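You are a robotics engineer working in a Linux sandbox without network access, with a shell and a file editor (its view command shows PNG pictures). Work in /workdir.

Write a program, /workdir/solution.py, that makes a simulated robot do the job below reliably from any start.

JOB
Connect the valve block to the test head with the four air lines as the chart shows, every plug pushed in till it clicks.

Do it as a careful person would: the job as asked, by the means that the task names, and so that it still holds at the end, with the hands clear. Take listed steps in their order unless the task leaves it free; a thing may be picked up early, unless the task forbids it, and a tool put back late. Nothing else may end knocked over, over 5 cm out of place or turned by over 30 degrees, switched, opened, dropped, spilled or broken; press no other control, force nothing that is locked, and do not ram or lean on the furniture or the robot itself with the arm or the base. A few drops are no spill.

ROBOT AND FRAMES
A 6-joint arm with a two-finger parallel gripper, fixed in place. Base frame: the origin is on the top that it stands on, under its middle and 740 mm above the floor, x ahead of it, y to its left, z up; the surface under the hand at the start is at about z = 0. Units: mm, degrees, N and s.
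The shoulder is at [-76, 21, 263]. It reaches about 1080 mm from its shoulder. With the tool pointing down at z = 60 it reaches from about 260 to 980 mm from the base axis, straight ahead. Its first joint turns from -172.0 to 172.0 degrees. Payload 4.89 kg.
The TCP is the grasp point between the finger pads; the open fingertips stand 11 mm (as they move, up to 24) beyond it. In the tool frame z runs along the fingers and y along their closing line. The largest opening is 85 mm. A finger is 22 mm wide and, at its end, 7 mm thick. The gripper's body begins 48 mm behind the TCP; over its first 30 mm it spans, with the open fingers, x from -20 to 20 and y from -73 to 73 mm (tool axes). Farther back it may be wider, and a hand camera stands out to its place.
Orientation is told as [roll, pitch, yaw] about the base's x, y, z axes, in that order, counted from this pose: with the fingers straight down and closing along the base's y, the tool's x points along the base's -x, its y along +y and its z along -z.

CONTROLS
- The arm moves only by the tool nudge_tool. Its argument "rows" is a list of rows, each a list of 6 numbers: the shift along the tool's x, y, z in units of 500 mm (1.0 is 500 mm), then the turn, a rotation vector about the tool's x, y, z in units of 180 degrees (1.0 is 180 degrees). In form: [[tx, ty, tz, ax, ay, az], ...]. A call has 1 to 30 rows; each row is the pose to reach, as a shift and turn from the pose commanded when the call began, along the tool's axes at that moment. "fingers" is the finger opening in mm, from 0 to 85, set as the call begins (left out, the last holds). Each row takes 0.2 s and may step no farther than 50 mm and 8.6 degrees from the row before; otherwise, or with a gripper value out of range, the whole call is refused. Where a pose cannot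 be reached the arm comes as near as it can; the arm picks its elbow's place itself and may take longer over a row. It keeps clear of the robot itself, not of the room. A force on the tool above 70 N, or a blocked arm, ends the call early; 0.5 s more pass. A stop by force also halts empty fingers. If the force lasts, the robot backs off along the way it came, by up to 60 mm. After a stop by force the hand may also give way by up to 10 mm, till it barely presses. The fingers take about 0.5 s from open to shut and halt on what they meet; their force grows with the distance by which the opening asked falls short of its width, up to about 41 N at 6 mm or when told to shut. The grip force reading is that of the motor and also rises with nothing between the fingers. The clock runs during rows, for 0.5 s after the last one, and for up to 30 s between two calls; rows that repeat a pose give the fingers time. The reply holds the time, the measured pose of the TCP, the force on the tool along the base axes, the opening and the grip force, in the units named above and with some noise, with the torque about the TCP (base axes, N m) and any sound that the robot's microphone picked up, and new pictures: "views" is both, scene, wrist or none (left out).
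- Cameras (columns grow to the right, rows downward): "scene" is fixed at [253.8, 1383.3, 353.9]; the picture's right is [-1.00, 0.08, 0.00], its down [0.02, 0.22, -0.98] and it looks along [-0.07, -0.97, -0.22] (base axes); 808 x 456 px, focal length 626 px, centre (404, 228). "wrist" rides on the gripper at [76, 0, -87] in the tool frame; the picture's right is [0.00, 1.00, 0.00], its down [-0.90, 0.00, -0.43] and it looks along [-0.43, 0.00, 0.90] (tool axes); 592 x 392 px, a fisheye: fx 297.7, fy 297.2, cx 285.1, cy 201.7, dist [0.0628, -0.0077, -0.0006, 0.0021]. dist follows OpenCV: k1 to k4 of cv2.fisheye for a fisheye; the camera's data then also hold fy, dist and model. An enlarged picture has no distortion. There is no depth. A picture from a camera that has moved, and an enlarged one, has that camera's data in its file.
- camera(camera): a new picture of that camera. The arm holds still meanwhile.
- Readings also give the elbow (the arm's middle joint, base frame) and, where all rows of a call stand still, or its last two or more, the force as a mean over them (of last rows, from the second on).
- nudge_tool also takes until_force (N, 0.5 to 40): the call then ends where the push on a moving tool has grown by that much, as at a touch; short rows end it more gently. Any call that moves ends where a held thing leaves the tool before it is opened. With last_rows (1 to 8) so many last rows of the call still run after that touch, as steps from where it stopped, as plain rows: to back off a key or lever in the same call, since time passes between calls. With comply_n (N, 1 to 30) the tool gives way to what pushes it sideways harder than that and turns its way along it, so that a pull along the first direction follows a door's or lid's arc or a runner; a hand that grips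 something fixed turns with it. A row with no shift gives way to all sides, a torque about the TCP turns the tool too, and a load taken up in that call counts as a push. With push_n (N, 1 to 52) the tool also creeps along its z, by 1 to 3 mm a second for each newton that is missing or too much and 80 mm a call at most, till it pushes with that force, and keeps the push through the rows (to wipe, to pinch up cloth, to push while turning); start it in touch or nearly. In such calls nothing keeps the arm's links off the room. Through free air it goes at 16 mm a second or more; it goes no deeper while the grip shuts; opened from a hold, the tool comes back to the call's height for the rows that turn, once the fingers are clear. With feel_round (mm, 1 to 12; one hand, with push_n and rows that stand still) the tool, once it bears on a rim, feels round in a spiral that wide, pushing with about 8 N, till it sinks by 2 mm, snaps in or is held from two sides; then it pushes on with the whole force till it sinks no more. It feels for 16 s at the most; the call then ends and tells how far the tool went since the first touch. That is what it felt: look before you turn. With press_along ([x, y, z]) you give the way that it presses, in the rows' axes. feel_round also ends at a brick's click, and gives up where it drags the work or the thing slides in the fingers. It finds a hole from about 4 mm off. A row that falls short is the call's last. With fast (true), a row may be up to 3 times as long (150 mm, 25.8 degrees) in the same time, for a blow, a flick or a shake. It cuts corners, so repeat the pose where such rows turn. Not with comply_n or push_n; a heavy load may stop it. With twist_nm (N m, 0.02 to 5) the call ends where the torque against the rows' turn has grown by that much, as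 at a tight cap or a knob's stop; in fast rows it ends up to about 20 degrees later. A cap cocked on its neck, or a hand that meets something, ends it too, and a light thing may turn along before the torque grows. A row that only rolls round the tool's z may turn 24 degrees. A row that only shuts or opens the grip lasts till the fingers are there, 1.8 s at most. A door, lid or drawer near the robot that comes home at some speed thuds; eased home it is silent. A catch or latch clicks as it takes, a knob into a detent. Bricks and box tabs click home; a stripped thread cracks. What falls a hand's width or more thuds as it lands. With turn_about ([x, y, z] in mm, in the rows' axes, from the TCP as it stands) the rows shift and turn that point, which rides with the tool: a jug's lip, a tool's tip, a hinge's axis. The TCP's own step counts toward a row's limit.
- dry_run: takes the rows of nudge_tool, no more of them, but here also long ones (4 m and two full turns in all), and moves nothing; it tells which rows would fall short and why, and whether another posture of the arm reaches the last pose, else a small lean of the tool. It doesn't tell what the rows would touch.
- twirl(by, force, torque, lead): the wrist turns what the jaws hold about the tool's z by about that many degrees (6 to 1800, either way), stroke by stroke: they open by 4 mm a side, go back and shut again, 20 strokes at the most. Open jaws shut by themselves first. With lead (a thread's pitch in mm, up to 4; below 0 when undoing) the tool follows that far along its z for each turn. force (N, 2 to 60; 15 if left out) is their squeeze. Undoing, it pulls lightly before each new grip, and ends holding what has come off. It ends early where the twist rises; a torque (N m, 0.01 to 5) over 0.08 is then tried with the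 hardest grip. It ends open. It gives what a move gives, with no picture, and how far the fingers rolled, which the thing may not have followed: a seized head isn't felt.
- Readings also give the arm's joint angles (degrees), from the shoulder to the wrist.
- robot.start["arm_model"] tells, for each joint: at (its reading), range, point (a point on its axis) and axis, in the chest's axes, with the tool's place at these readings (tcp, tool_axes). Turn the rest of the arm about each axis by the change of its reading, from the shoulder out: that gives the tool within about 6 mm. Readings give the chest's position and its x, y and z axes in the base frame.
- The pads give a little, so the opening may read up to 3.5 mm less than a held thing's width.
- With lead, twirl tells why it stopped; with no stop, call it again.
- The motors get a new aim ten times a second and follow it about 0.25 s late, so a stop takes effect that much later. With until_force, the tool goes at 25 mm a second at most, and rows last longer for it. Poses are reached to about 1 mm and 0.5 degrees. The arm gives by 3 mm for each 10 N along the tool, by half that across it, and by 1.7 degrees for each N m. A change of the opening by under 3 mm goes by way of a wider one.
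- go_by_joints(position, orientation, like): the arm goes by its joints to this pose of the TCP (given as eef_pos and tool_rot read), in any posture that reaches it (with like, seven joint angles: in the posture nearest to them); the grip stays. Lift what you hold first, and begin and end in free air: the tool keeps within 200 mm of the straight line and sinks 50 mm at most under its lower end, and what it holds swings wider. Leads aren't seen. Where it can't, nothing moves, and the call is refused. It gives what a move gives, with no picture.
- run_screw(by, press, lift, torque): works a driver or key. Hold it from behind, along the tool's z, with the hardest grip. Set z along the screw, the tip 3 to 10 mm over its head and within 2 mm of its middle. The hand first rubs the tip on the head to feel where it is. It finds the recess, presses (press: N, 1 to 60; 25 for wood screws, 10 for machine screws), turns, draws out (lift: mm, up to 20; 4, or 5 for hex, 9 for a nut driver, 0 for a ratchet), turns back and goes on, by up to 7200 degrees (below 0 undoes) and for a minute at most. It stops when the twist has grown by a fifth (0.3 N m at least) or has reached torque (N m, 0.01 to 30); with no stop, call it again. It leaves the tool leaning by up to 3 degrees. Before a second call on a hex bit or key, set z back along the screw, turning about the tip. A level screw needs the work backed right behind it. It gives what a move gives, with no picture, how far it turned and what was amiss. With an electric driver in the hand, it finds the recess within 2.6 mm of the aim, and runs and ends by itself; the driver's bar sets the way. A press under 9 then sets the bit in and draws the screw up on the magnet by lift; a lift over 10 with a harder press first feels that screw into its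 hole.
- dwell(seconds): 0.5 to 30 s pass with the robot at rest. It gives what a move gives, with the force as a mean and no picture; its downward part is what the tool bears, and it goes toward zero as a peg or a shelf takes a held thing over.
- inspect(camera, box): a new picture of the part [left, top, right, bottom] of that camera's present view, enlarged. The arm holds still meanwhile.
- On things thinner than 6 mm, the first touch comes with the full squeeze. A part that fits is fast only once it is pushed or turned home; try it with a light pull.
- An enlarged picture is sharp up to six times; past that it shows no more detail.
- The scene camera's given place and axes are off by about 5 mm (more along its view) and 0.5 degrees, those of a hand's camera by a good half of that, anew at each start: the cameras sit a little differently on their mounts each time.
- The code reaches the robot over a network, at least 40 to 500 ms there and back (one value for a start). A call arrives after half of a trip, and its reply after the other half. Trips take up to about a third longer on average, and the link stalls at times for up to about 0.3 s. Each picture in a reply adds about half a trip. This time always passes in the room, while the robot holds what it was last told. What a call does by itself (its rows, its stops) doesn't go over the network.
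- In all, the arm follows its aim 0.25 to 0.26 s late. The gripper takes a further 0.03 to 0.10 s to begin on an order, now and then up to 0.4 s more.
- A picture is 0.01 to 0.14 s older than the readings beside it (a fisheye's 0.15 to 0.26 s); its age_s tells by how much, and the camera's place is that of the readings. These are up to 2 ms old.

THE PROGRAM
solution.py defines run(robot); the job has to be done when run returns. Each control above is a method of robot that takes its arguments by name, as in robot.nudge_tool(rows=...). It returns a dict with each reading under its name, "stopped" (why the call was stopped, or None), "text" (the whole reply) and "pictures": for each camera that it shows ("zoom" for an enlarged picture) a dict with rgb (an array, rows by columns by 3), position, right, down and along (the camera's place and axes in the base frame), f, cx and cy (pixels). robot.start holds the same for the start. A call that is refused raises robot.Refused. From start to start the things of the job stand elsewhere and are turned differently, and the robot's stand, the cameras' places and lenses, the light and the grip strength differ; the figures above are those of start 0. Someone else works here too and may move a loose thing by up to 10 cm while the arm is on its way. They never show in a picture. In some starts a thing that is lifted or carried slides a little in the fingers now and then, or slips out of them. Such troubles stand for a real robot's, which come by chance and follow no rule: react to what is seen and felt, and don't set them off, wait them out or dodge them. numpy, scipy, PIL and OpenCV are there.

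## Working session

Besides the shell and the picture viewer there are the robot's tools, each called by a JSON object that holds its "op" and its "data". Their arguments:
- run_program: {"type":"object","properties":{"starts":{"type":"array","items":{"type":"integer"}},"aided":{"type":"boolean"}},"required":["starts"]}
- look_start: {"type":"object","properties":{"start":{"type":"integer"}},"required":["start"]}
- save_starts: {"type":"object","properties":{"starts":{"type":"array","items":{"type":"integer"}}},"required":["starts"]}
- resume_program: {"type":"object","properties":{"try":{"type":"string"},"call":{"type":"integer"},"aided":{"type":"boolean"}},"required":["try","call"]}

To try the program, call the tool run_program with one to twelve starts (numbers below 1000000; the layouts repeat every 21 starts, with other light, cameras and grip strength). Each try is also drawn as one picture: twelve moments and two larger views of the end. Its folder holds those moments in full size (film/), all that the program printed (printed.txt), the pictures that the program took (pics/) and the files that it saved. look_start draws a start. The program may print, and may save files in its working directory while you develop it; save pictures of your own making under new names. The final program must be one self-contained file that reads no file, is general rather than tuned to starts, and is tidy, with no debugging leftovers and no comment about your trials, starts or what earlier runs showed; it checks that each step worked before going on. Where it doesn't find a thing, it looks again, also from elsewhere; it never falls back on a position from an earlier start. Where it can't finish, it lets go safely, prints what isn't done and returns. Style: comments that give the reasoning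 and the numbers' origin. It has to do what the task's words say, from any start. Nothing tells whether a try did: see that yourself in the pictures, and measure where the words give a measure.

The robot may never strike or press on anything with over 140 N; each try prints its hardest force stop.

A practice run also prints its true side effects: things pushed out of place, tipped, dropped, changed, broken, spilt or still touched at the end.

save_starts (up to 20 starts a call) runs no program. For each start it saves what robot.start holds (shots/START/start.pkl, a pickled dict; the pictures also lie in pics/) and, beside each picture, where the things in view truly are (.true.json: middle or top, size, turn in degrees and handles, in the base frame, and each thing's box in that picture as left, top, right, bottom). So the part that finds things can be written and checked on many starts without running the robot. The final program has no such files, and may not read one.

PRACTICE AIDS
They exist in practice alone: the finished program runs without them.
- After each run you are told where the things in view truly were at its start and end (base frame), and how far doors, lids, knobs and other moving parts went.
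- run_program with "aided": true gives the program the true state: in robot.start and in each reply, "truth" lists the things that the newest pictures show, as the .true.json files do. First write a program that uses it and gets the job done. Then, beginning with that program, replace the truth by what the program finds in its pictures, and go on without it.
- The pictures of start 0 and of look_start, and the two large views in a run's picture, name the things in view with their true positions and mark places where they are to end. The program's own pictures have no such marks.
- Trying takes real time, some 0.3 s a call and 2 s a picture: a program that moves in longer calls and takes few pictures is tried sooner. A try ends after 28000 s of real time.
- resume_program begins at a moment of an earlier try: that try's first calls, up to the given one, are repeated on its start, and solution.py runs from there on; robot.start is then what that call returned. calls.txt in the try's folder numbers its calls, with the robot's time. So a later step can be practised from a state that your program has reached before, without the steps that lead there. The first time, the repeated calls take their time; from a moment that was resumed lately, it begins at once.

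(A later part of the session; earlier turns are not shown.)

```bash
cd /workdir && cat src/p6_grips.py
```

```text
# ---------------------------------------------------------------- where to grip

# Depths of a stem's tip in its port: lined up in front of it, and pushed home.
LINED_UP, HOME = -22.0, STEM_END - BODY_HALF
CARRY_HEIGHT = 75.0  # of a carried plug: over the lines that are plugged in
PLUG_WIDTH, HOSE_WIDTH, RELEASE = 2 * BODY_RADIUS, 2 * HOSE_RADIUS, 26.0


def at_depth(port, depth, lift=0.0, roll=0.0):
    """A plug in line with the port, its tip this far inside it."""
    return Plug(PORTS[port] + (depth - STEM_END) * Y + lift * Z, Y, roll=roll)


def in_mouth(plug, port):
    """Whether the plug's stem sticks in this port, home or not."""
    off = plug.middle + STEM_END * plug.axis - PORTS[port]
    return norm(off[::2]) < 10 and off[1] > -2 and plug.axis[1] > 0.8


def hold(reverse, lean, depth=6.0, front=BODY_HALF - 3.0):
    """The hand's pose in the frame of a plug.

    The fingers lean toward the stem, which keeps the hand off the blocks.  Their
    lowest corner is `depth` under the axis (1 mm over the table) and their foremost
    one `front` ahead of the middle (3 mm off the block, once the plug is home).  With
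    `reverse` the camera is over the stem rather than the hose; that takes a half turn
    off the last joint."""
    sin, cos = np.sin(np.radians(lean)), np.cos(np.radians(lean))
    p = np.array([front - TIP * sin - HALF_PAD * cos, 0, TIP * cos + HALF_PAD * abs(sin) - depth])
    return p, hand(180, -lean) if reverse else hand(0, lean)


def holding(plug, grip):
    frame = plug.frame
    return plug.middle + frame @ grip[0], frame @ grip[1]


def backed_off(pose, by):
    return pose[0] - by * pose[1][:, 2], pose[1]


def raised(pose, by):
    return pose[0] + by * Z, pose[1]


def finger_room(pose, balls, width):
    """The best (room, opening, sideways shift) for putting the fingers round a thing of
    this width among these balls.  What lies between the fingers would be gripped too."""
    p, R = pose
    local = (balls[:, :3] - p) @ R
    near = norm(local[:, :2]) < np.maximum(50, 45 - local[:, 2])
    choices = []
    for play, shift in ((6, 0), (4, 0), (4, 2), (4, -2), (2.5, 0), (2.5, 1), (2.5, -1)):
        opening = width + 2 * play
        boxes = hand_boxes(opening)
        boxes[:6:2, 2] = -opening / 2
        room = np.min(box_distance(local[near] - shift * Y, boxes) - balls[near, 3], initial=12.0)
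        choices.append((min(room, 2.0) + 0.25 * (play - abs(shift)), room, opening, shift))
    return max(choices)[1:]


def flat(points):
    """Places on the table as complex numbers; what hangs off its front is folded out."""
    return points[..., 0] + 1j * (points[..., 1] + np.minimum(points[..., 2], 0))


def coil(course):
    """By how many degrees a line turns to the left in all; 0 if it is less than a U."""
    headings = np.degrees(np.unwrap(np.angle(np.diff(flat(course[::5])))))
    total = headings[-1] - headings[0]
    return total * (abs(total) > 130)


def against_blocks(points, before):
    """How deep places on the table (complex) have got into the blocks since they were at
    `before`, and the way out.  What was deep inside already lies on top of a block."""
    ways = np.array([-1, 1, -1j, 1j])
    sides = BLOCKS[[2, 6], :4] * (-1, 1, -1, 1) + HOSE_RADIUS
    out, earlier = ((p[..., None, None] * ways.conj()).real - sides for p in (points, before))
    side = earlier.argmax(-1)
    depth = -np.take_along_axis(out, side[..., None], -1)[..., 0] * ((out.max(-1) < 0) & (earlier.max(-1) > -15))
    return depth.sum(-1), (ways[side] * (depth > 0)).sum(-1)


def dragged(course, held, shifts, spins, tied, rest=0):
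    """How a line moves if it is gripped at course[held] and shifted (complex) and turned,
    step by step, and then left to itself for `rest` steps.  `shifts` and `spins` have a
    row for each step and a column for each move to be tried; the result has 15 points
    along the line for each of these.

    The hose is a springy rod that rubs on the table, except near the fingers, which lift
    it.  As measured on moved lines, its stiffness outweighs that friction over 140 mm,
    and slight bends stay.  It slides along the blocks.  Each step is the least sum of
    bending and rubbing, found by reweighted least squares; it is good to about 15 mm."""
    n, moves = 15, shifts.shape[1]
    at, link = np.linspace(0, len(course) - 1, n), LINE_LENGTH / (n - 1)
    start, pivot = np.interp(at, np.arange(len(course)), flat(course)), flat(course[held])
    lengths, pinned = np.abs(np.diff(start)), np.argsort(np.abs(at - held))[:2]
    # The unknowns are the first point's x and y and the links' headings.
    x = np.tile([start[0].real, start[0].imag, *np.unwrap(np.angle(np.diff(start)))], (moves, 1))
    bend = np.diff(np.eye(n + 1)[2:], axis=0)
    spring = 140.0 ** 3 / link ** 2 * bend.T @ bend
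    weight = np.array([2.5] + [1] * (n - 2) + [2.5])  # plugs are heavier than hose
    points, slid, bent = np.tile(start, (moves, 1)), np.full((moves, n), 8.0), np.full((moves, n - 2), 0.05)
    history = []
    for step in range(len(shifts) + rest):
        aims, fixed, rubbing, before = points.copy(), np.zeros(n, bool), weight, x
        fixed[-2:] = tied
        if step < len(shifts):
            fixed[pinned] = True
            aims[:, pinned] = (pivot + shifts[step, :, None]
                               + np.outer(np.exp(1j * np.radians(spins[step])), start[pinned] - pivot))
            rubbing = weight * np.where(np.abs(at - held) < 14, 0.02, 1)
        for _ in range(3):
            links = lengths * np.exp(1j * x[:, 2:])
            slopes = np.concatenate([np.broadcast_to([1, 1j], (moves, n, 2)),
                                     1j * links[:, None] * np.tri(n, n - 1, -1)], 2)
            weighed = slopes.conj().swapaxes(1, 2) * np.where(fixed, 30.0, rubbing / slid)[:, None]
            sticking = (bend.T * (9000 / link / bent)[:, None]) @ bend
            depth, way = against_blocks(points, aims)
            outward = (way.conj()[..., None] * slopes).real.swapaxes(1, 2)
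            pull = ((weighed @ (aims - points)[..., None]).real - spring @ x[..., None]
                    - sticking @ (x - before)[..., None] + 5 * outward @ depth[..., None])
            stiffness = (weighed @ slopes).real + spring + sticking + 5 * outward @ outward.swapaxes(1, 2)
            x = x + np.linalg.solve(stiffness, pull)[..., 0]
            points = np.cumsum(np.column_stack([x[:, :2] @ (1, 1j), lengths * np.exp(1j * x[:, 2:])]), 1)
            slid, bent = np.maximum(np.abs(points - aims), 0.7), np.maximum(np.abs((x - before) @ bend.T), 0.01)
        history.append(points)
    history = np.array(history)
    return np.stack([history.real, history.imag, np.full(history.shape, BODY_RADIUS)], -1)


def front_of(points, xs):
    """At each of these x, the y of the foremost of these points near it; inf where there is none."""
    points = points.reshape(-1, 3)
    return np.where(np.abs(xs[:, None] - points[:, 0]) < 22, points[:, 1], np.inf).min(1)


@dataclasses.dataclass
class Task:
    """One end of a line and the port that it has to go into."""
    line: Line
    port: int
    plug: Plug  # None if it isn't seen
    course: np.ndarray  # of the line, from this end
    tied: bool  # whether the other end is plugged in

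    def spin(self, axis):
        """The turn that lines up a plug with this axis.  Where it is nearly a half turn,
        it goes the way that leaves the line as a plain U."""
        usual = -30 if self.port < 4 else 30
        return usual + wrap(90 - heading_of(axis) - usual)

    def shut_in(self):
        """Whether this end lies on the blocks, behind them, or so close in front of them that
        plugs in the ports would cover it."""
        return -45 < self.course[0, 0] < 395 and self.course[0, 1] > -50

    def slipping(self):
        """Whether the line hangs off the table with nothing but friction to hold it."""
        return not self.tied and self.course[:, 2].min() < -20

    def wound(self):
        """Whether the line is loose and bent to a U.  It springs open at a touch then."""
        return not self.tied and coil(self.course) != 0

    def outcome(self):
        """The shapes that the line takes on its way into the port."""
        shift = flat(at_depth(self.port, HOME).middle) - flat(self.course[0])
        spin = self.spin(self.course[0] - self.course[3] if self.plug is None else self.plug.axis)
        t = np.linspace(0, 1, 8)[1:]  # it is carried to 42 mm short of home, and goes in from there
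        shifts, spins = np.append(t * (shift - 42j), [shift - 20j, shift]), np.append(t, [1, 1]) * spin
        return dragged(self.course, 0, shifts[:, None], spins[:, None], self.tied)[:, 0]


@dataclasses.dataclass
class Tow:
    """A way to bring a plug into the open."""
    thing: Plug  # what is gripped: a piece of hose, or the plug itself
    width: float
    balls: np.ndarray  # what lies round it
    lift: float
    shift: np.ndarray = None
    spin: float = 0.0
    score: float = 0.0  # 40 at best
    partial: bool = False  # whether a second tow will be needed


@dataclasses.dataclass
class Pick:
    """A way to pick something up and take it somewhere."""
    grip: tuple  # the hand's pose in the frame of what it holds
    pose: tuple  # of the hand, as it grips
    opening: float
    room: float  # between the fingers and other lines
    path: list = None  # of the hand from there on


class Planner:
    def __init__(self, room):
        self.room, self.arm = room, room.arm
        self.grips = [self.grips_for(port) for port in range(8)]

    def fits(self, port, grip, roll):
        """Whether hand and wrist stay clear of the blocks on the way into this port, even
        if a plug that slides in the fingers lets them go 4 mm too far."""
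        p, R = holding(at_depth(port, HOME, roll=roll), grip)
        body = hand_points(RELEASE)[hand_points(RELEASE)[:, 2] < -15]
        return (self.room.clearance(p, R, RELEASE) > 1 and self.room.distance(p + 4 * Y + body @ R.T).min() > 5
                and self.room.clearance(*backed_off((p, R), 45), RELEASE) > 5
                and all(self.room.clearance(*holding(at_depth(port, -30, lift, roll), grip), 14) > 5
                        for lift in (0, CARRY_HEIGHT - PORT_Z)))

    def grips_for(self, port):
        """(grip, roll) for this port, the most upright first: of either kind, the most
        upright one that fits and one that leans 10 degrees more."""
        found = []
        for reverse, lean, roll in sorted(itertools.product((False, True), range(18, 43, 4), (0, 12, -12, 24, -24)),
                                          key=lambda c: 6 * c[0] + c[1] + 0.5 * abs(c[2])):
            leans = [other for kind, other, _ in found if kind == reverse]
            wanted = not leans or (len(leans) == 1 and lean >= leans[0] + 10)
            if wanted and self.fits(port, hold(reverse, lean), roll):
                found.append((reverse, lean, roll))
        return [(hold(reverse, lean), roll) for reverse, lean, roll in found]

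    def reach(self, thing, grip, balls, width, least):
        """The pick of a plug or a piece of hose with this grip; None if the hand can't get
        there, or if the fingers would have less than `least` room."""
        pose = holding(thing, grip)
        if self.arm.solve(*pose) is None:
            return None
        room, opening, shift = finger_room(pose, balls, width)
        over = over_table(*pose, 14)
        if room < least or over < -1.5:
            return None
        pose = raised((pose[0] + shift * pose[1][:, 1], pose[1]), max(0.5 - over, 0))
        if any(self.room.clearance(*at, opening) < 1.5 for at in (pose, backed_off(pose, 20), backed_off(pose, 45))):
            return None
        return Pick(grip, pose, opening, room)

    def turnable(self, pick, end, spin):
        """Whether the joints let the hand go from the pick to the pose `end`, turning by `spin`."""
        return self.arm.joints_allow([pick.pose] + self.arm.route(raised(pick.pose, 25), end, 0, 0, spin))

    def carry(self, pick, colour, end, spin, lift):
        """The path that lifts what was picked and takes it to the hand's pose `end`."""
        p, R = pick.grip
        load = (np.array([[STEM_END, 0, 0], [0, 0, -BODY_RADIUS]]) - p) @ R
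        for up in (raised(pick.pose, lift), raised(pick.pose, 25), backed_off(pick.pose, 35)):
            if min(self.room.clearance(*pose, 14) for pose in spaced([pick.pose, up], 12.0, 8.0)[1:]) < 4:
                continue
            for path in self.room.ways(up, end, 14, spin, (colour, load)):
                return [up] + path
        return None

    def to_port(self, task, plug, balls, least, with_path=True):
        """The ways to pick this plug up and line it up with its port."""
        port, spin = task.port, task.spin(plug.axis)
        for grip, roll in self.grips[port]:
            lined_up = holding(at_depth(port, LINED_UP, roll=roll), grip)
            if in_mouth(plug, port):
                pick = self.reach(dataclasses.replace(plug, roll=roll), grip, balls, PLUG_WIDTH, least - 2)
                if pick is not None:
                    yield dataclasses.replace(pick, path=[(pick.pose[0] - 16 * Y, pick.pose[1]), lined_up])
                continue
            pick = self.reach(plug, grip, balls, PLUG_WIDTH, least)
            over = holding(at_depth(port, -30, CARRY_HEIGHT - PORT_Z, roll), grip)
            if pick is None or not self.turnable(pick, over, spin):
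                continue
            if with_path:
                pick.path = self.carry(pick, task.line.colour, over, spin, max(CARRY_HEIGHT - plug.middle[2], 35))
                if pick.path is None:
                    continue
                pick.path += [raised(lined_up, 12), lined_up]
            yield pick

    def tow_picks(self, tow, least):
        """The ways to grip what is to be towed.  A plug in a crowd can also be held by either
        end of its body, or by its upper half: then the fingers stay over the hoses beside it."""
        upright, is_plug = -pitch_of(tow.thing.axis), tow.width == PLUG_WIDTH
        depth = 6.0 if is_plug or tow.thing.middle[2] > 18 else 3.0
        choices = [(lean, depth, 8 * np.sin(np.radians(lean)), least)
                   for lean in dict.fromkeys((round(upright / 2), round(upright), 22, -22))]
        if is_plug:
            choices += [(0, 6.0, ahead, least) for ahead in (9, -9, 16, -16)]
            choices += [(0, 1.0, ahead, least - 2) for ahead in (0, 12, -12)]
        for (lean, depth, ahead, least), reverse in itertools.product(choices, (False, True)):
            grip = hold(reverse, lean, depth, HALF_PAD + ahead)
            pick = self.reach(tow.thing, grip, tow.balls, tow.width, least)
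            if pick is not None:
                yield pick

    def to_drop(self, tow, picks, colour, with_path=True):
        """Those of the picks with which the thing can be put down again, just over other lines."""
        place, heading = (tow.thing.middle + tow.shift) * (1, 1, 0), heading_of(tow.thing.axis) + tow.spin
        goal = Plug(place + 19 * Z, direction(heading))
        for pick in picks:
            down = holding(goal, pick.grip)
            over = raised(down, max(22, 0.6 * tow.lift))
            if (self.room.clearance(*down, RELEASE) < 8 or finger_room(down, self.room.balls(but=colour), 14)[0] < 0
                    or not self.turnable(pick, over, tow.spin)):
                continue
            path = self.carry(pick, colour, over, tow.spin, tow.lift) if with_path else []
            if path is not None:
                yield dataclasses.replace(pick, path=path + [down])

    def openness(self, places, others=()):
        """How far plugs at these places are from the nearest thing that hinders a grip:
        the hand's half width from the blocks, the table's edges, the ends of the arm's
        reach, other lines.  More than 40 mm is of no further use."""
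        x, y = places[..., 0], places[..., 1]
        radius = norm((places - self.arm.from_base(self.arm.kinematics.shoulder))[..., :2])
        d = [self.room.distance(places + 90 * Z) - 55, self.room.distance(places + 150 * Z) - 55,
             self.room.distance(places) - 25, from_edge(places) - 10,
             0.3 * np.abs(x - 175) - y - 40, radius - 290, 900 - radius]
        if len(others):
            d.append(cKDTree(others[:, :2]).query(places[..., :2])[0])
        return np.minimum(np.min(d, 0), 40)

    def tow_spots(self, task, least):
        """(place along the course, tow, picks) for the three spots nearest to the plug
        where the line can be gripped, and for the farthest one."""
        line, course, spots = task.line, task.course, []
        others, whole = self.room.balls(but=line.colour), line.balls()
        for k in (0, *range(5, 45, 2)) if task.tied else (0, *range(5, 52, 2), len(course) - 1):
            if 0 < k < len(course) - 1:
                thing, width = line.piece(course[k]), HOSE_WIDTH
                own = whole[norm(whole[:, :3] - course[k - 4:k + 5, None]).min(0) > 9]
            else:
                thing = next((plug for plug in line.plugs if norm(plug.middle - course[k]) < 1), None)
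                width, own = PLUG_WIDTH, line.balls(but=thing)
            if thing is None or abs(pitch_of(thing.axis)) > 60 or (spots and k < spots[-1][0] + 4):
                continue
            # An end that lies over the blocks or hangs off the table needs more lift.
            top = course[:k + 1 if task.tied else None, 2]
            lift = max(35 if top.min() > -5 else 100, top.max() + 30 - thing.middle[2])
            tow = Tow(thing, width, np.concatenate([others, own]), lift)
            picks = list(self.tow_picks(tow, least))
            if picks:
                spots.append((k, tow, picks))
        return spots[:3] + spots[3:][-1:]

    def tow_gain(self, task, tow, after, others):
        """The worth of each of these shapes that a tow may leave the line in."""
        if task.wound() and tow.width == PLUG_WIDTH:  # it is enough to draw its ends apart
            span = np.minimum(norm(after[:, -1] - after[:, 0]), 0.8 * LINE_LENGTH)
            return 0.5 * (span - norm(task.course[-1] - task.course[0]))
        # A free plug is best; a free piece of hose near it at least allows a better tow.
        return (self.openness(after, others) - np.append(0, 30 + 4 * np.arange(14))).max(1)

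    def tow_risk(self, task, held, goals, shapes, others):
        """What may go wrong as task.course[held] is taken to each of the goals, in the
        units of `tow_gain`; `shapes` are the line's on the way."""
        course, after = task.course, shapes[-1]
        # A line that falls off the table is lost.  The farther a part moves, the less
        # certain is where it ends.
        edge = from_edge(shapes[-3:]).min(0) - 10 - 0.25 * np.abs(flat(after) - flat(shapes[0]))
        risk = 0.2 * np.maximum(25 - edge, 0).sum(1)
        inside = self.room.distance(shapes[::2, :, :-2]) < -2  # a hose that is bent round a block may snag
        risk += 10 * (inside.any(0) & ~inside[0]).sum(1)
        if course[0, 1] < 0:  # a stem that is driven against a block's face sticks there
            tips = shapes[:, :, 0] + STEM_END * unit(shapes[:, :, 0] - shapes[:, :, 1])
            risk += 2 * np.maximum(-self.room.distance(tips + 10 * Z) - 5, 0).max(0)
        if not task.tied:  # the other plug has to be gripped too
            risk += 0.4 * np.maximum(self.openness(course[-1]) - self.openness(after[:, -1]), 0)
        if held > 8 and len(others):  # a plug that trails over the table catches on hoses
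            risk += 3 * (cKDTree(others[:, :2]).query(shapes[1:, :, 0, :2])[0] < 15).sum(0)
        hanging = np.flatnonzero((course[:held + 1, 2] < -8) & (course[0, 2] < -30))
        if len(hanging):  # only the length that is pulled in over the edge comes up
            risk += np.maximum(10 * held + 30 - norm(goals - course[hanging[-1]]), 0)
        return risk

    def tows(self, task, least, price):
        """(tow, pick) for moves that promise to leave the plug where it can be picked, the
        best first.  price(shapes) is taken off the score of a move with these shapes."""
        course, colour = task.course, task.line.colour
        others = self.room.balls(but=colour)
        moves = np.array([(length, heading, spin) for length in (0, 45, 80, 125, 180, 250, 320)
                          for heading in range(0, 360, 20 if length else 360) for spin in (0, -30, 30, -60, 60)][1:])
        options = []
        for k, tow, picks in self.tow_spots(task, least):
            shifts = np.array([length * direction(heading) for length, heading, _ in moves])
            goals = (tow.thing.middle + shifts) * (1, 1, 0) + BODY_RADIUS * Z
            foremost = np.clip(course[k, 1], TABLE_FRONT + 30, TABLE_FRONT + 70)
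            fine = (self.openness(goals) > -10) & (goals[:, 1] > foremost)
            if task.tied:  # the plug and the bend behind it take up some of the length
                fine &= norm(goals - course[-1] + 50 * Y) < LINE_LENGTH - 10 * k - 85
            if not fine.any():
                continue
            shifts, spins = shifts[fine], moves[fine, 2]
            t = np.linspace(0, 1, 8)[1:, None]
            shapes = dragged(course, k, t * (shifts @ (1, 1j, 0)), t * spins, task.tied, 2)
            score = self.tow_gain(task, tow, shapes[-1], others) - self.tow_risk(task, k, goals[fine], shapes, others)
            score -= 0.4 * k + 0.05 * norm(shifts) + 0.1 * np.abs(spins)  # small moves from near by are surer
            options += [(dataclasses.replace(tow, shift=shifts[j], spin=spins[j], score=score[j] - price(shapes[:, j])),
                         picks, shapes[-1, j]) for j in np.argsort(-score)[:25]]
        while options:
            tow, picks, after = options.pop(np.argmax([option[0].score for option in options]))
            plug = Plug(after[0], unit(after[0] - after[1]))
            if tow.partial or task.wound() or any(self.to_port(task, plug, others, 1.0, False)):
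                for pick in itertools.islice(self.to_drop(tow, picks, colour, False), 1):
                    tow.after, tow.sure = after, not tow.partial  # DEV
                    yield tow, pick
            else:
                options.append((dataclasses.replace(tow, score=tow.score - 25, partial=True), picks, after))
```

```bash
cd /workdir && cat src/p5_lines.py; cat dev/w12.py dev/u1.py
```

```text
# ---------------------------------------------------------------- finding the lines

# A line, measured from pictures: a 7 mm hose with a plug at each end.  Along a plug's
# axis, from the middle of its coloured body: steel ferrule, body, steel stem.
HOSE_RADIUS, FERRULE_RADIUS, BODY_RADIUS, STEM_RADIUS = 3.5, 5.0, 7.0, 3.2
FERRULE_END, BODY_HALF, STEM_END = -21.0, 13.0, 26.0
LINE_LENGTH = 545.0  # between the middles of the two bodies
# Parts of the blocks in the lines' colours (rings, jaws, supply hose; plate, buttons; brass).
LOOKALIKES = {
    "blue": np.array([[x - 11, x + 11, -1, 1, PORT_Z - 11, PORT_Z + 11] for x in PORT_X]
                     + [[342, 426, 6, 56, 128, 168], [45, 75, 55, 100, 0, 50]], float),
    "red": np.array([[220, 362, 3, 57, 73, 88], [-8, 128, 17, 29, 95, 100]], float),
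    "yellow": np.array([[-64, -22, 15, 41, 29, 53], [275, 309, 13, 48, 161, 180], [268, 314, 8, 52, 118, 138]], float),
    "green": np.zeros((0, 6))}
CHART_BARS = np.array([[-125, 125, LOWEST_ROW - 18, LOWEST_ROW + 3 * ROW_PITCH + 18, -1, 1]])


def ray_depth(origin, rays, boxes):
    """How far each ray runs before it meets one of the boxes."""
    depth = np.full(rays.shape[:-1], np.inf, np.float32)
    inverse = (1 / np.where(np.abs(rays) < 1e-6, 1e-6, rays)).astype(np.float32)
    for box in boxes:
        a, b = ((side - origin).astype(np.float32) * inverse for side in (box[::2], box[1::2]))
        near, far = np.minimum(a, b).max(-1), np.maximum(a, b).min(-1)
        depth = np.where((near < far) & (near > 0), np.minimum(depth, near), depth)
    return depth


class Sight:
    """A view of the hand's camera, sorted into the four colours."""

    def __init__(self, view, room, pose, gap):
        self.view = view
        origin, axes, box = room.chart
        self.cover, self.ridge, self.miss, self.radius = {}, {}, {}, {}
        strength = colourfulness(cv2.GaussianBlur(balanced(view.rgb), (0, 0), 0.6))
        for colour, value in strength.items():
            strong = value[value > 0.2]
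            full = np.clip(np.median(strong), 0.3, 0.6) if len(strong) > 30 else 0.4
            self.cover[colour] = np.clip(value / full, 0, 1)
            inside = ndimage.distance_transform_edt(self.cover[colour] > 0.5)
            smooth = cv2.GaussianBlur(inside, (0, 0), 0.8)
            ridge = (inside > 0) & (smooth > ndimage.maximum_filter(smooth, 3) - 0.3)
            rays = view.rays(np.argwhere(ridge)[:, ::-1])
            ridge[ridge] = np.isinf(np.minimum(ray_depth(view.pos, rays, LOOKALIKES[colour]),
                                               ray_depth((view.pos - origin) @ axes, rays @ axes, CHART_BARS)))
            self.ridge[colour] = np.argwhere(ridge)[:, ::-1].astype(float)
            self.radius[colour] = ndimage.maximum_filter(inside, 3)[ridge] - 0.5
            self.miss[colour] = ndimage.distance_transform_edt(~ridge) if ridge.any() else inside + 99
        self.coloured = sum(self.cover.values())
        # How far the camera sees before the hand or a fixed thing is in the way.
        columns, rows = np.meshgrid(*(np.arange(1, n, 4) for n in view.size))
        rays, arm, (p, R) = view.rays(np.dstack([columns, rows])), room.arm, pose
        parts = [ray_depth(view.pos, rays, BLOCKS),
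                 ray_depth(arm.to_base(view.pos), rays @ arm.axes.T, STAND),
                 ray_depth((view.pos - p) @ R, rays @ R, hand_boxes(gap)[:9] + (-3, 3) * 3),
                 ray_depth((view.pos - origin) @ axes, rays @ axes, box)]
        depth = np.minimum(np.min(parts, 0), 5000)
        self.depth = cv2.resize(depth, tuple(view.size), interpolation=cv2.INTER_NEAREST)

    def sees(self, points, pixels):
        return self.view.inside(pixels, 2) & (norm(points - self.view.pos) < sample(self.depth, pixels, 0) + 12)


def cloud(sights, colour, room):
    """Points on the middle of a line, with its radius there.

    Each pixel on the middle of a band of this colour is followed along its ray to the
    height where the other views have such a band too.  Where the views can't tell,
    the line is taken to lie on the table."""
    heights = np.concatenate([np.arange(HOSE_RADIUS, 20, 1.5), np.arange(21, 185, 3.0), np.arange(-90, 0, 3.0)])
    found = []
    for sight in sights:
        view, pixels = sight.view, sight.ridge[colour]
        rays = view.rays(pixels)
        keep = np.flatnonzero(rays[:, 2] < -0.35)[::max(1, len(pixels) // 900)]
        pixels, rays, radius = pixels[keep], rays[keep], sight.radius[colour][keep]
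        length = (heights - view.pos[2]) / rays[:, 2:]
        points = view.pos + rays[:, None] * length[..., None]
        cost = np.tile(0.35 * (heights > 8) + 0.35 * (heights > 15) + 0.7 * (heights < 0) + 0.004 * np.abs(heights),
                       (len(pixels), 1))
        cost[(length < 40) | ((heights < 0) & (from_edge(points) > 0))] = np.inf
        cost[length > sample(sight.depth, pixels, 0)[:, None] + 25] = np.inf
        agree, deny = np.zeros(cost.shape), np.zeros(cost.shape)
        for other in sights:
            if other is not sight:
                at = other.view.project(points)
                miss = np.maximum(sample(other.miss[colour], at) - 0.4, 0) * other.view.pixel_size(points)
                covered = sample(other.coloured, at, 0) > 0.4
                seen = other.sees(points, at)
                cost += np.where(seen, np.minimum(miss, np.where(covered, 2.5, 6)), 2.5)
                agree += seen & (miss < 2.5)
                deny += seen & ~covered & (miss > 5)
        best = (np.arange(len(pixels)), cost.argmin(1))
        points = points[best]
        good = np.isfinite(cost[best]) & (deny[best] == 0) & ((agree[best] > 0) | (best[1] == 0))
        good &= (agree[best] > 0) | (from_edge(points) > -10)
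        good &= (room.distance(points) > -3.0) & (norm(points - (150, -60, 0)) < 750)
        found.append(np.column_stack([points, radius * view.pixel_size(points), agree[best]])[good])
    return np.concatenate(found)


class Passing:
    """How rays pass an axis: how far beside it, and where along it."""

    def __init__(self, origins, rays, middle, axis):
        start = origins - middle
        self.ahead, self.cos = start @ axis, rays @ axis
        self.sin = np.sqrt(np.maximum(1 - self.cos ** 2, 1e-4))
        self.along = (self.ahead - self.cos * (start * rays).sum(-1)) / self.sin ** 2
        self.beside = np.abs((start * (rays @ np.cross(axis, np.eye(3)))).sum(-1)) / self.sin

    def outside(self, rear, front, radius):
        """By how much (mm) each ray misses this round piece on the axis; below 0 for a hit."""
        bulge = np.abs(self.cos) * np.sqrt(np.maximum(radius ** 2 - self.beside ** 2, 0))
        beyond = (np.abs(self.along - (rear + front) / 2) - (front - rear) / 2) * self.sin - bulge
        return np.maximum(self.beside - radius, beyond)


def drawn_plug(origins, rays, middle, axis, blur):
    """How much of each ray's pixel the coloured parts of a plug and its hose would cover."""
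    passing = Passing(origins, rays, middle, axis)
    hose, ferrule, body, stem = (0.5 - 0.5 * np.tanh(passing.outside(*part) / blur) for part in (
        (FERRULE_END - 15, FERRULE_END, HOSE_RADIUS), (FERRULE_END, -BODY_HALF, FERRULE_RADIUS),
        (-BODY_HALF, BODY_HALF, BODY_RADIUS), (BODY_HALF, STEM_END, STEM_RADIUS)))
    body = body * (1 - ferrule * (passing.ahead < -BODY_HALF)) * (1 - stem * (passing.ahead > BODY_HALF))
    return np.maximum(body, hose * (1 - ferrule * (passing.ahead > FERRULE_END)))


@dataclasses.dataclass
class Plug:
    middle: np.ndarray  # of the body
    axis: np.ndarray  # toward the stem
    misfit: float = 0.0  # the share of its outline's area that the pictures contradict
    views: int = 0
    roll: float = 0.0  # about its axis, which only matters to a hand that holds it

    @property
    def frame(self):
        angles = [heading_of(self.axis), -pitch_of(self.axis), self.roll]
        return Rotation.from_euler("ZYX", angles, degrees=True).as_matrix()

    def balls(self):
        return np.array([[*(self.middle + at * self.axis), radius] for at, radius in (
            (-17, FERRULE_RADIUS), (-9, BODY_RADIUS), (-3, BODY_RADIUS), (3, BODY_RADIUS), (9, BODY_RADIUS),
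            (17, STEM_RADIUS), (23, STEM_RADIUS))])

    def settled(self):
        """Pictures tell height and pitch to about 1 mm and 1 degree; a plug that is within
        a few of these of lying flat on the table does so."""
        if abs(self.middle[2] - BODY_RADIUS) > 3 or self.middle[1] < TABLE_FRONT:
            return self
        pitch = pitch_of(self.axis)
        axis = direction(heading_of(self.axis), pitch * (abs(pitch) > 3.5))
        height = np.clip(self.middle[2], BODY_RADIUS, BODY_RADIUS + 25 * abs(axis[2]))
        return dataclasses.replace(self, middle=np.append(self.middle[:2], height), axis=axis)


def fit_plug(sights, colour, middle, axis):
    """The plug near this guess whose outline best fits all the views; None if unseen."""
    x = np.array([*middle, heading_of(axis), pitch_of(axis)])
    for soft in (1.5, 0.5):
        areas = []
        for sight in sights:
            view, size = sight.view, sight.view.pixel_size(x[:3])
            at = view.project(x[:3])
            ticks = np.arange(-24, 24.1, max(size, 1.2)) / size
            pixels = at + np.stack(np.meshgrid(ticks, ticks), -1).reshape(-1, 2)
            pixels = pixels[norm(pixels - at) * size < 24]
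            cover = sample(sight.cover[colour], pixels)
            free = sight.sees(x[:3], pixels) & (sample(sight.coloured, pixels) - cover < 0.3)
            if free[norm(pixels - at) * size < 13].mean() > 0.5:
                rays = view.rays(pixels[free])
                areas.append((view.pos + 0 * rays, rays, cover[free], np.full(len(rays), np.hypot(1.2 * size, soft))))
        if not areas:
            return None
        (origins, rays, seen, blur), guess = map(np.concatenate, zip(*areas)), x

        def drawn(x):
            return drawn_plug(origins, rays, x[:3], direction(*x[3:]), blur)

        # The weak pull toward the guess settles what a single view leaves open.
        x = least_squares(lambda x: np.append(drawn(x) - seen, (x - guess) * (0.02, 0.02, 0.1, 0.005, 0.03)), x,
                          x_scale=(1, 1, 1, 4, 4), loss="soft_l1", f_scale=0.3, max_nfev=12, ftol=2e-3).x
    model = drawn(x)
    return Plug(x[:3], direction(*x[3:]), np.sum(np.abs(model - seen) > 0.5) / max(model.sum(), 1), len(areas))


def clusters(points, link):
    """The indices of each group of points that hang together by links this long."""
    if not len(points):
        return []
    pairs = cKDTree(points).query_pairs(link, output_type="ndarray")
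    graph = coo_matrix((np.ones(len(pairs)), pairs.T), (len(points),) * 2)
    count, labels = connected_components(graph, directed=False)
    return [np.flatnonzero(labels == k) for k in range(count)]


def thinned(points, step):
    """The points averaged in cells of this size."""
    _, cell = np.unique(np.round(points / step), axis=0, return_inverse=True)
    return np.column_stack([np.bincount(cell.ravel(), c) for c in points.T]) / np.bincount(cell.ravel())[:, None]


class Line:
    """One line as some views show it: points along it and its plugs."""

    def __init__(self, sights, colour, room, near=None):
        self.colour, self.points, self.plugs = colour, np.zeros((0, 3)), []
        found = cloud(sights, colour, room)
        # Chance matches are specks, while a line is long; crossings and ferrules leave gaps.
        for link, least in ((9.0, 2.5), (45.0, 40.0)):
            points = found[:, :3]
            keep = [k for k in clusters(points, link) if len(k) > 3 and norm(np.ptp(points[k], axis=0)) > least]
            if not keep:
                return
            found = found[np.concatenate(keep)]
        self.points = thinned(found[:, :3], 3.0)
        thick = found[found[:, 3] > 5.0, :3]
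        for k in sorted(clusters(thick, 12.0), key=len, reverse=True)[:5]:
            middle = np.median(thick[k], 0)
            d = norm(self.points - middle)
            hose = self.points[(d > 18) & (d < 42)]
            if len(k) < 3 or (near is not None and norm(middle - near) > 130):
                continue
            if not len(hose) or any(norm(middle - plug.middle) < 22 for plug in self.plugs):
                continue
            # Its own hose may also pass by the plug: try each piece as the one that enters it.
            fits = [fit_plug(sights, colour, middle, unit(middle - hose[j].mean(0))) for j in clusters(hose, 12.0)[:3]]
            fits = [plug for plug in fits if plug is not None and plug.misfit < 0.25 and plug.views > 1]
            fits = [plug for plug in fits if all(norm(plug.middle - other.middle) > 12 for other in self.plugs)]
            self.plugs += sorted(fits, key=lambda plug: plug.misfit)[:1]
        self.plugs = [plug.settled() for plug in sorted(self.plugs, key=lambda plug: plug.misfit)[:2]]

    def balls(self, but=None):
        """The line as balls (x, y, z, radius); `but` leaves out a plug and the hose just behind it."""
        points = self.points
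        for plug in self.plugs:
            local = (points - plug.middle) @ plug.frame
            aside = norm(local[:, 1:] * (1, 0.35)) > 8 - 0.2 * np.minimum(local[:, 0] - FERRULE_END, 0)
            points = points[aside | (local[:, 0] < (-45 if plug is but else FERRULE_END)) | (local[:, 0] > STEM_END)]
        hose = np.column_stack([points, np.full(len(points), HOSE_RADIUS)])
        return np.concatenate([hose] + [plug.balls() for plug in self.plugs if plug is not but])

    def course(self, start, end=None):
        """Points every 10 mm along the line, from `start` at one of its ends to the other.
        Where that end isn't known, the hose is taken to run straight on out of sight."""
        points = np.vstack([start, self.points] + ([] if end is None else [end]))
        d = norm(points[:, None] - points)
        # Gaps are bridged, but at a price that makes the way keep to the hose.
        cost, previous = dijkstra(np.maximum(d, d * d / 14), indices=0, return_predecessors=True)
        length = np.zeros(len(points))
        for k in np.argsort(cost)[1:]:
            length[k] = length[previous[k]] + d[k, previous[k]]
        way = [len(points) - 1 if end is not None else np.where(length < LINE_LENGTH + 30, length, 0).argmax()]
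        while way[-1]:
            way.append(previous[way[-1]])
        points, at = points[way[::-1]], length[way[::-1]]
        if end is None and at[-1] < LINE_LENGTH:
            onward = unit(points[-1] - points[np.searchsorted(at, at[-1] - 50)]) * (1, 1, points[-1, 2] < 0)
            points, at = np.vstack([points, points[-1] + (LINE_LENGTH - at[-1]) * onward]), np.append(at, LINE_LENGTH)
        return np.column_stack([np.interp(np.linspace(0, at[-1], 56), at, c) for c in points.T])

    @functools.lru_cache(32)
    def lies_on(self, other):
        """The places where this line passes over the other one: there it is the higher."""
        if not len(self.points) or not len(other.points):
            return []
        gap = cKDTree(other.points[:, :2]).query(self.points[:, :2])[0]
        places = []
        for k in clusters(self.points[gap < 7], 15.0):
            mine = self.points[gap < 7][k]
            near = [line.points[norm(line.points[:, None, :2] - mine[:, :2]).min(1) < 14] for line in (self, other)]
            if near[0][:, 2].mean() > near[1][:, 2].mean() + 1.0:
                places.append(mine.mean(0))
        return places

    def piece(self, place):
        """The middle and direction of the hose near this place, as a Plug; None if it isn't plain."""
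        for reach in (16, 14):
            points = self.points[norm(self.points - place) < reach]
            if len(points) < 5:
                return None
            place = points.mean(0)
        _, spread, axes = np.linalg.svd(points - place)
        if spread[1] > 0.45 * spread[0]:
            return None
        if place[2] < HOSE_RADIUS + 2.5 and abs(axes[0, 2]) < 0.25 and place[1] > TABLE_FRONT:
            return Plug(np.append(place[:2], HOSE_RADIUS), direction(heading_of(axes[0])))
        return Plug(place, axes[0])


def slip_seen(view, colour, plug):
    """How far a held plug that points at the ports is from where it is thought to be, by
    its body's front edge; None if no such edge is near.  The picture shows the shift
    across its line of sight only: returns its size and direction."""
    front = plug.middle + BODY_HALF * plug.axis
    across = unit(np.cross(X, front - view.pos))
    # Look 4.5 mm to both sides of the stem, where the outline is 5.4 mm off the axis.
    edge = front + 5.4 * Z * np.sign(across[2])
    step = 0.25
    shifts = np.arange(-12, 12, step)
    points = edge + shifts[:, None, None] * across + np.outer((-4.5, -4, 4, 4.5), X)
    strength = sample(colourfulness(balanced(view.rgb))[colour], view.project(points)).mean(1)
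    level = ndimage.minimum_filter1d(strength, 8).max()
    inside = np.flatnonzero(ndimage.minimum_filter1d(strength, 8) > 0.7 * level)[:1]
    beyond = [k for k in np.flatnonzero(strength < 0.4 * level) if level > 0.15 and k > inside[0]]
    return (shifts[beyond[0]] - step / 2, across) if beyond else None
from u1 import *
from q1 import base,draw_tow,top
np.set_printoptions(precision=0,suppress=True,linewidth=170)
ims=[]
for f in sorted(glob.glob('runs/033*/log.pkl')+glob.glob('runs/036*/log.pkl')+glob.glob('runs/04[47]*/log.pkl')):
    run=f.split('/')[1]; log=pickle.load(open(f,'rb'))
    for i,e in enumerate(log):
        if e['kind']=='survey': S=e
        if e['kind']=='connect' and e.get('result'):
            other=sum(log[0]['wiring'][e['colour']])-e['port']
            if other in S['seated']: continue
            job=job_at(run,S['t']); T=[t for t in job.tasks_of(job.lines[e['colour']]) if t.port==other][0]
            free=T.plug is not None and any(job.planner.to_port(T,T.plug,np.zeros((0,4)),0,False))
            if free: continue
            later=sum(1 for x in log[i:] if x['kind']=='tow' and x['colour']==e['colour'])
            tw=next(job.tows(T),(None,))[0]
            print(run,int(run.split('start')[1])%21,round(S['t']),e['colour'],other,T.course[0],T.plug is not None,round(job.planner.openness(T.course[0])),'tows later',later,'|',None if tw is None else (tw.thing.middle,tw.shift[:2],int(tw.spin),round(tw.score),tw.partial,tw.after[0][:2]))
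from common import *
def load(run):
    log=pickle.load(open(f'runs/{run}/log.pkl','rb')); b=log[0]
    arm=object.__new__(Arm); arm.kinematics=Kinematics(b['start']); arm.origin=b['origin']; arm.axes=b['axes']; arm.camera_error=b['err']
    arm.mount=object.__new__(View); arm.mount.pos=np.array([76,0,-87.])
    room=Room(arm); room.chart=b['chart']; room.margin=15
    return log,arm,room
def mkline(c,d):
    l=object.__new__(Line); l.colour=c; l.points=d[0]; l.plugs=[Plug(m,a) for m,a in d[1]]; return l
def job_at(run,t):
    log,arm,room=load(run); e=min([e for e in log if e['kind']=='survey'],key=lambda e:abs(e['t']-t))
    job=object.__new__(Job); job.arm=arm; job.room=room; job.seated=set(e['seated']); job.wiring=log[0]['wiring']
    job.idle=0; job.random=np.random.default_rng(0); job.efforts=[0]*8; job.misses=[0]*8; job.lines={}; job.planner=Planner(room); job.note_lines([mkline(c,d) for c,d in e['lines'].items()]); return job
if __name__=='__main__':
    np.set_printoptions(precision=0,suppress=True,linewidth=170)
    job=job_at('025_start21',433); arm,room=job.arm,job.room
    print('shoulder',arm.from_base(arm.kinematics.shoulder), vars(arm.kinematics))
    T=job.tasks()[0]; th=T.line.piece(np.array([130,-136,4.])); print(th)
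    for rev in (False,True):
      for lean in (22,-22):
        p,R=holding(th,hold(rev,lean,3,HALF_PAD+8*np.sin(np.radians(lean)))); f=arm.solve(p,R)
        print(rev,lean,p,hand_angles(R),None if f is None else (f[0],f[1],room.distance(f[1])), room.clearance(p,R,15))
    job=job_at('025_start25',454); arm,room=job.arm,job.room
    print('shoulder',arm.from_base(arm.kinematics.shoulder))
    T=[t for t in job.tasks() if t.port==7][0]
    for pk in job.planner.to_port(T,T.plug,job.balls_round(T),-1):
        print(hand_angles(pk.grip[1]),pk.pose[0])
        for p,R in [pk.pose]+pk.path[:5]:
            q,pts=arm.solve(p,R); hp=p+hand_points(14)@R.T
            print('  ',p,hand_angles(R),q,round(room.clearance(p,R,14)),box_distance(hp,BLOCKS).min().round(),box_distance(arm.to_base(hp),STAND).min().round(),arm.to_base(pts[0]),arm.to_base(p+R@[76,0,-100]))
```

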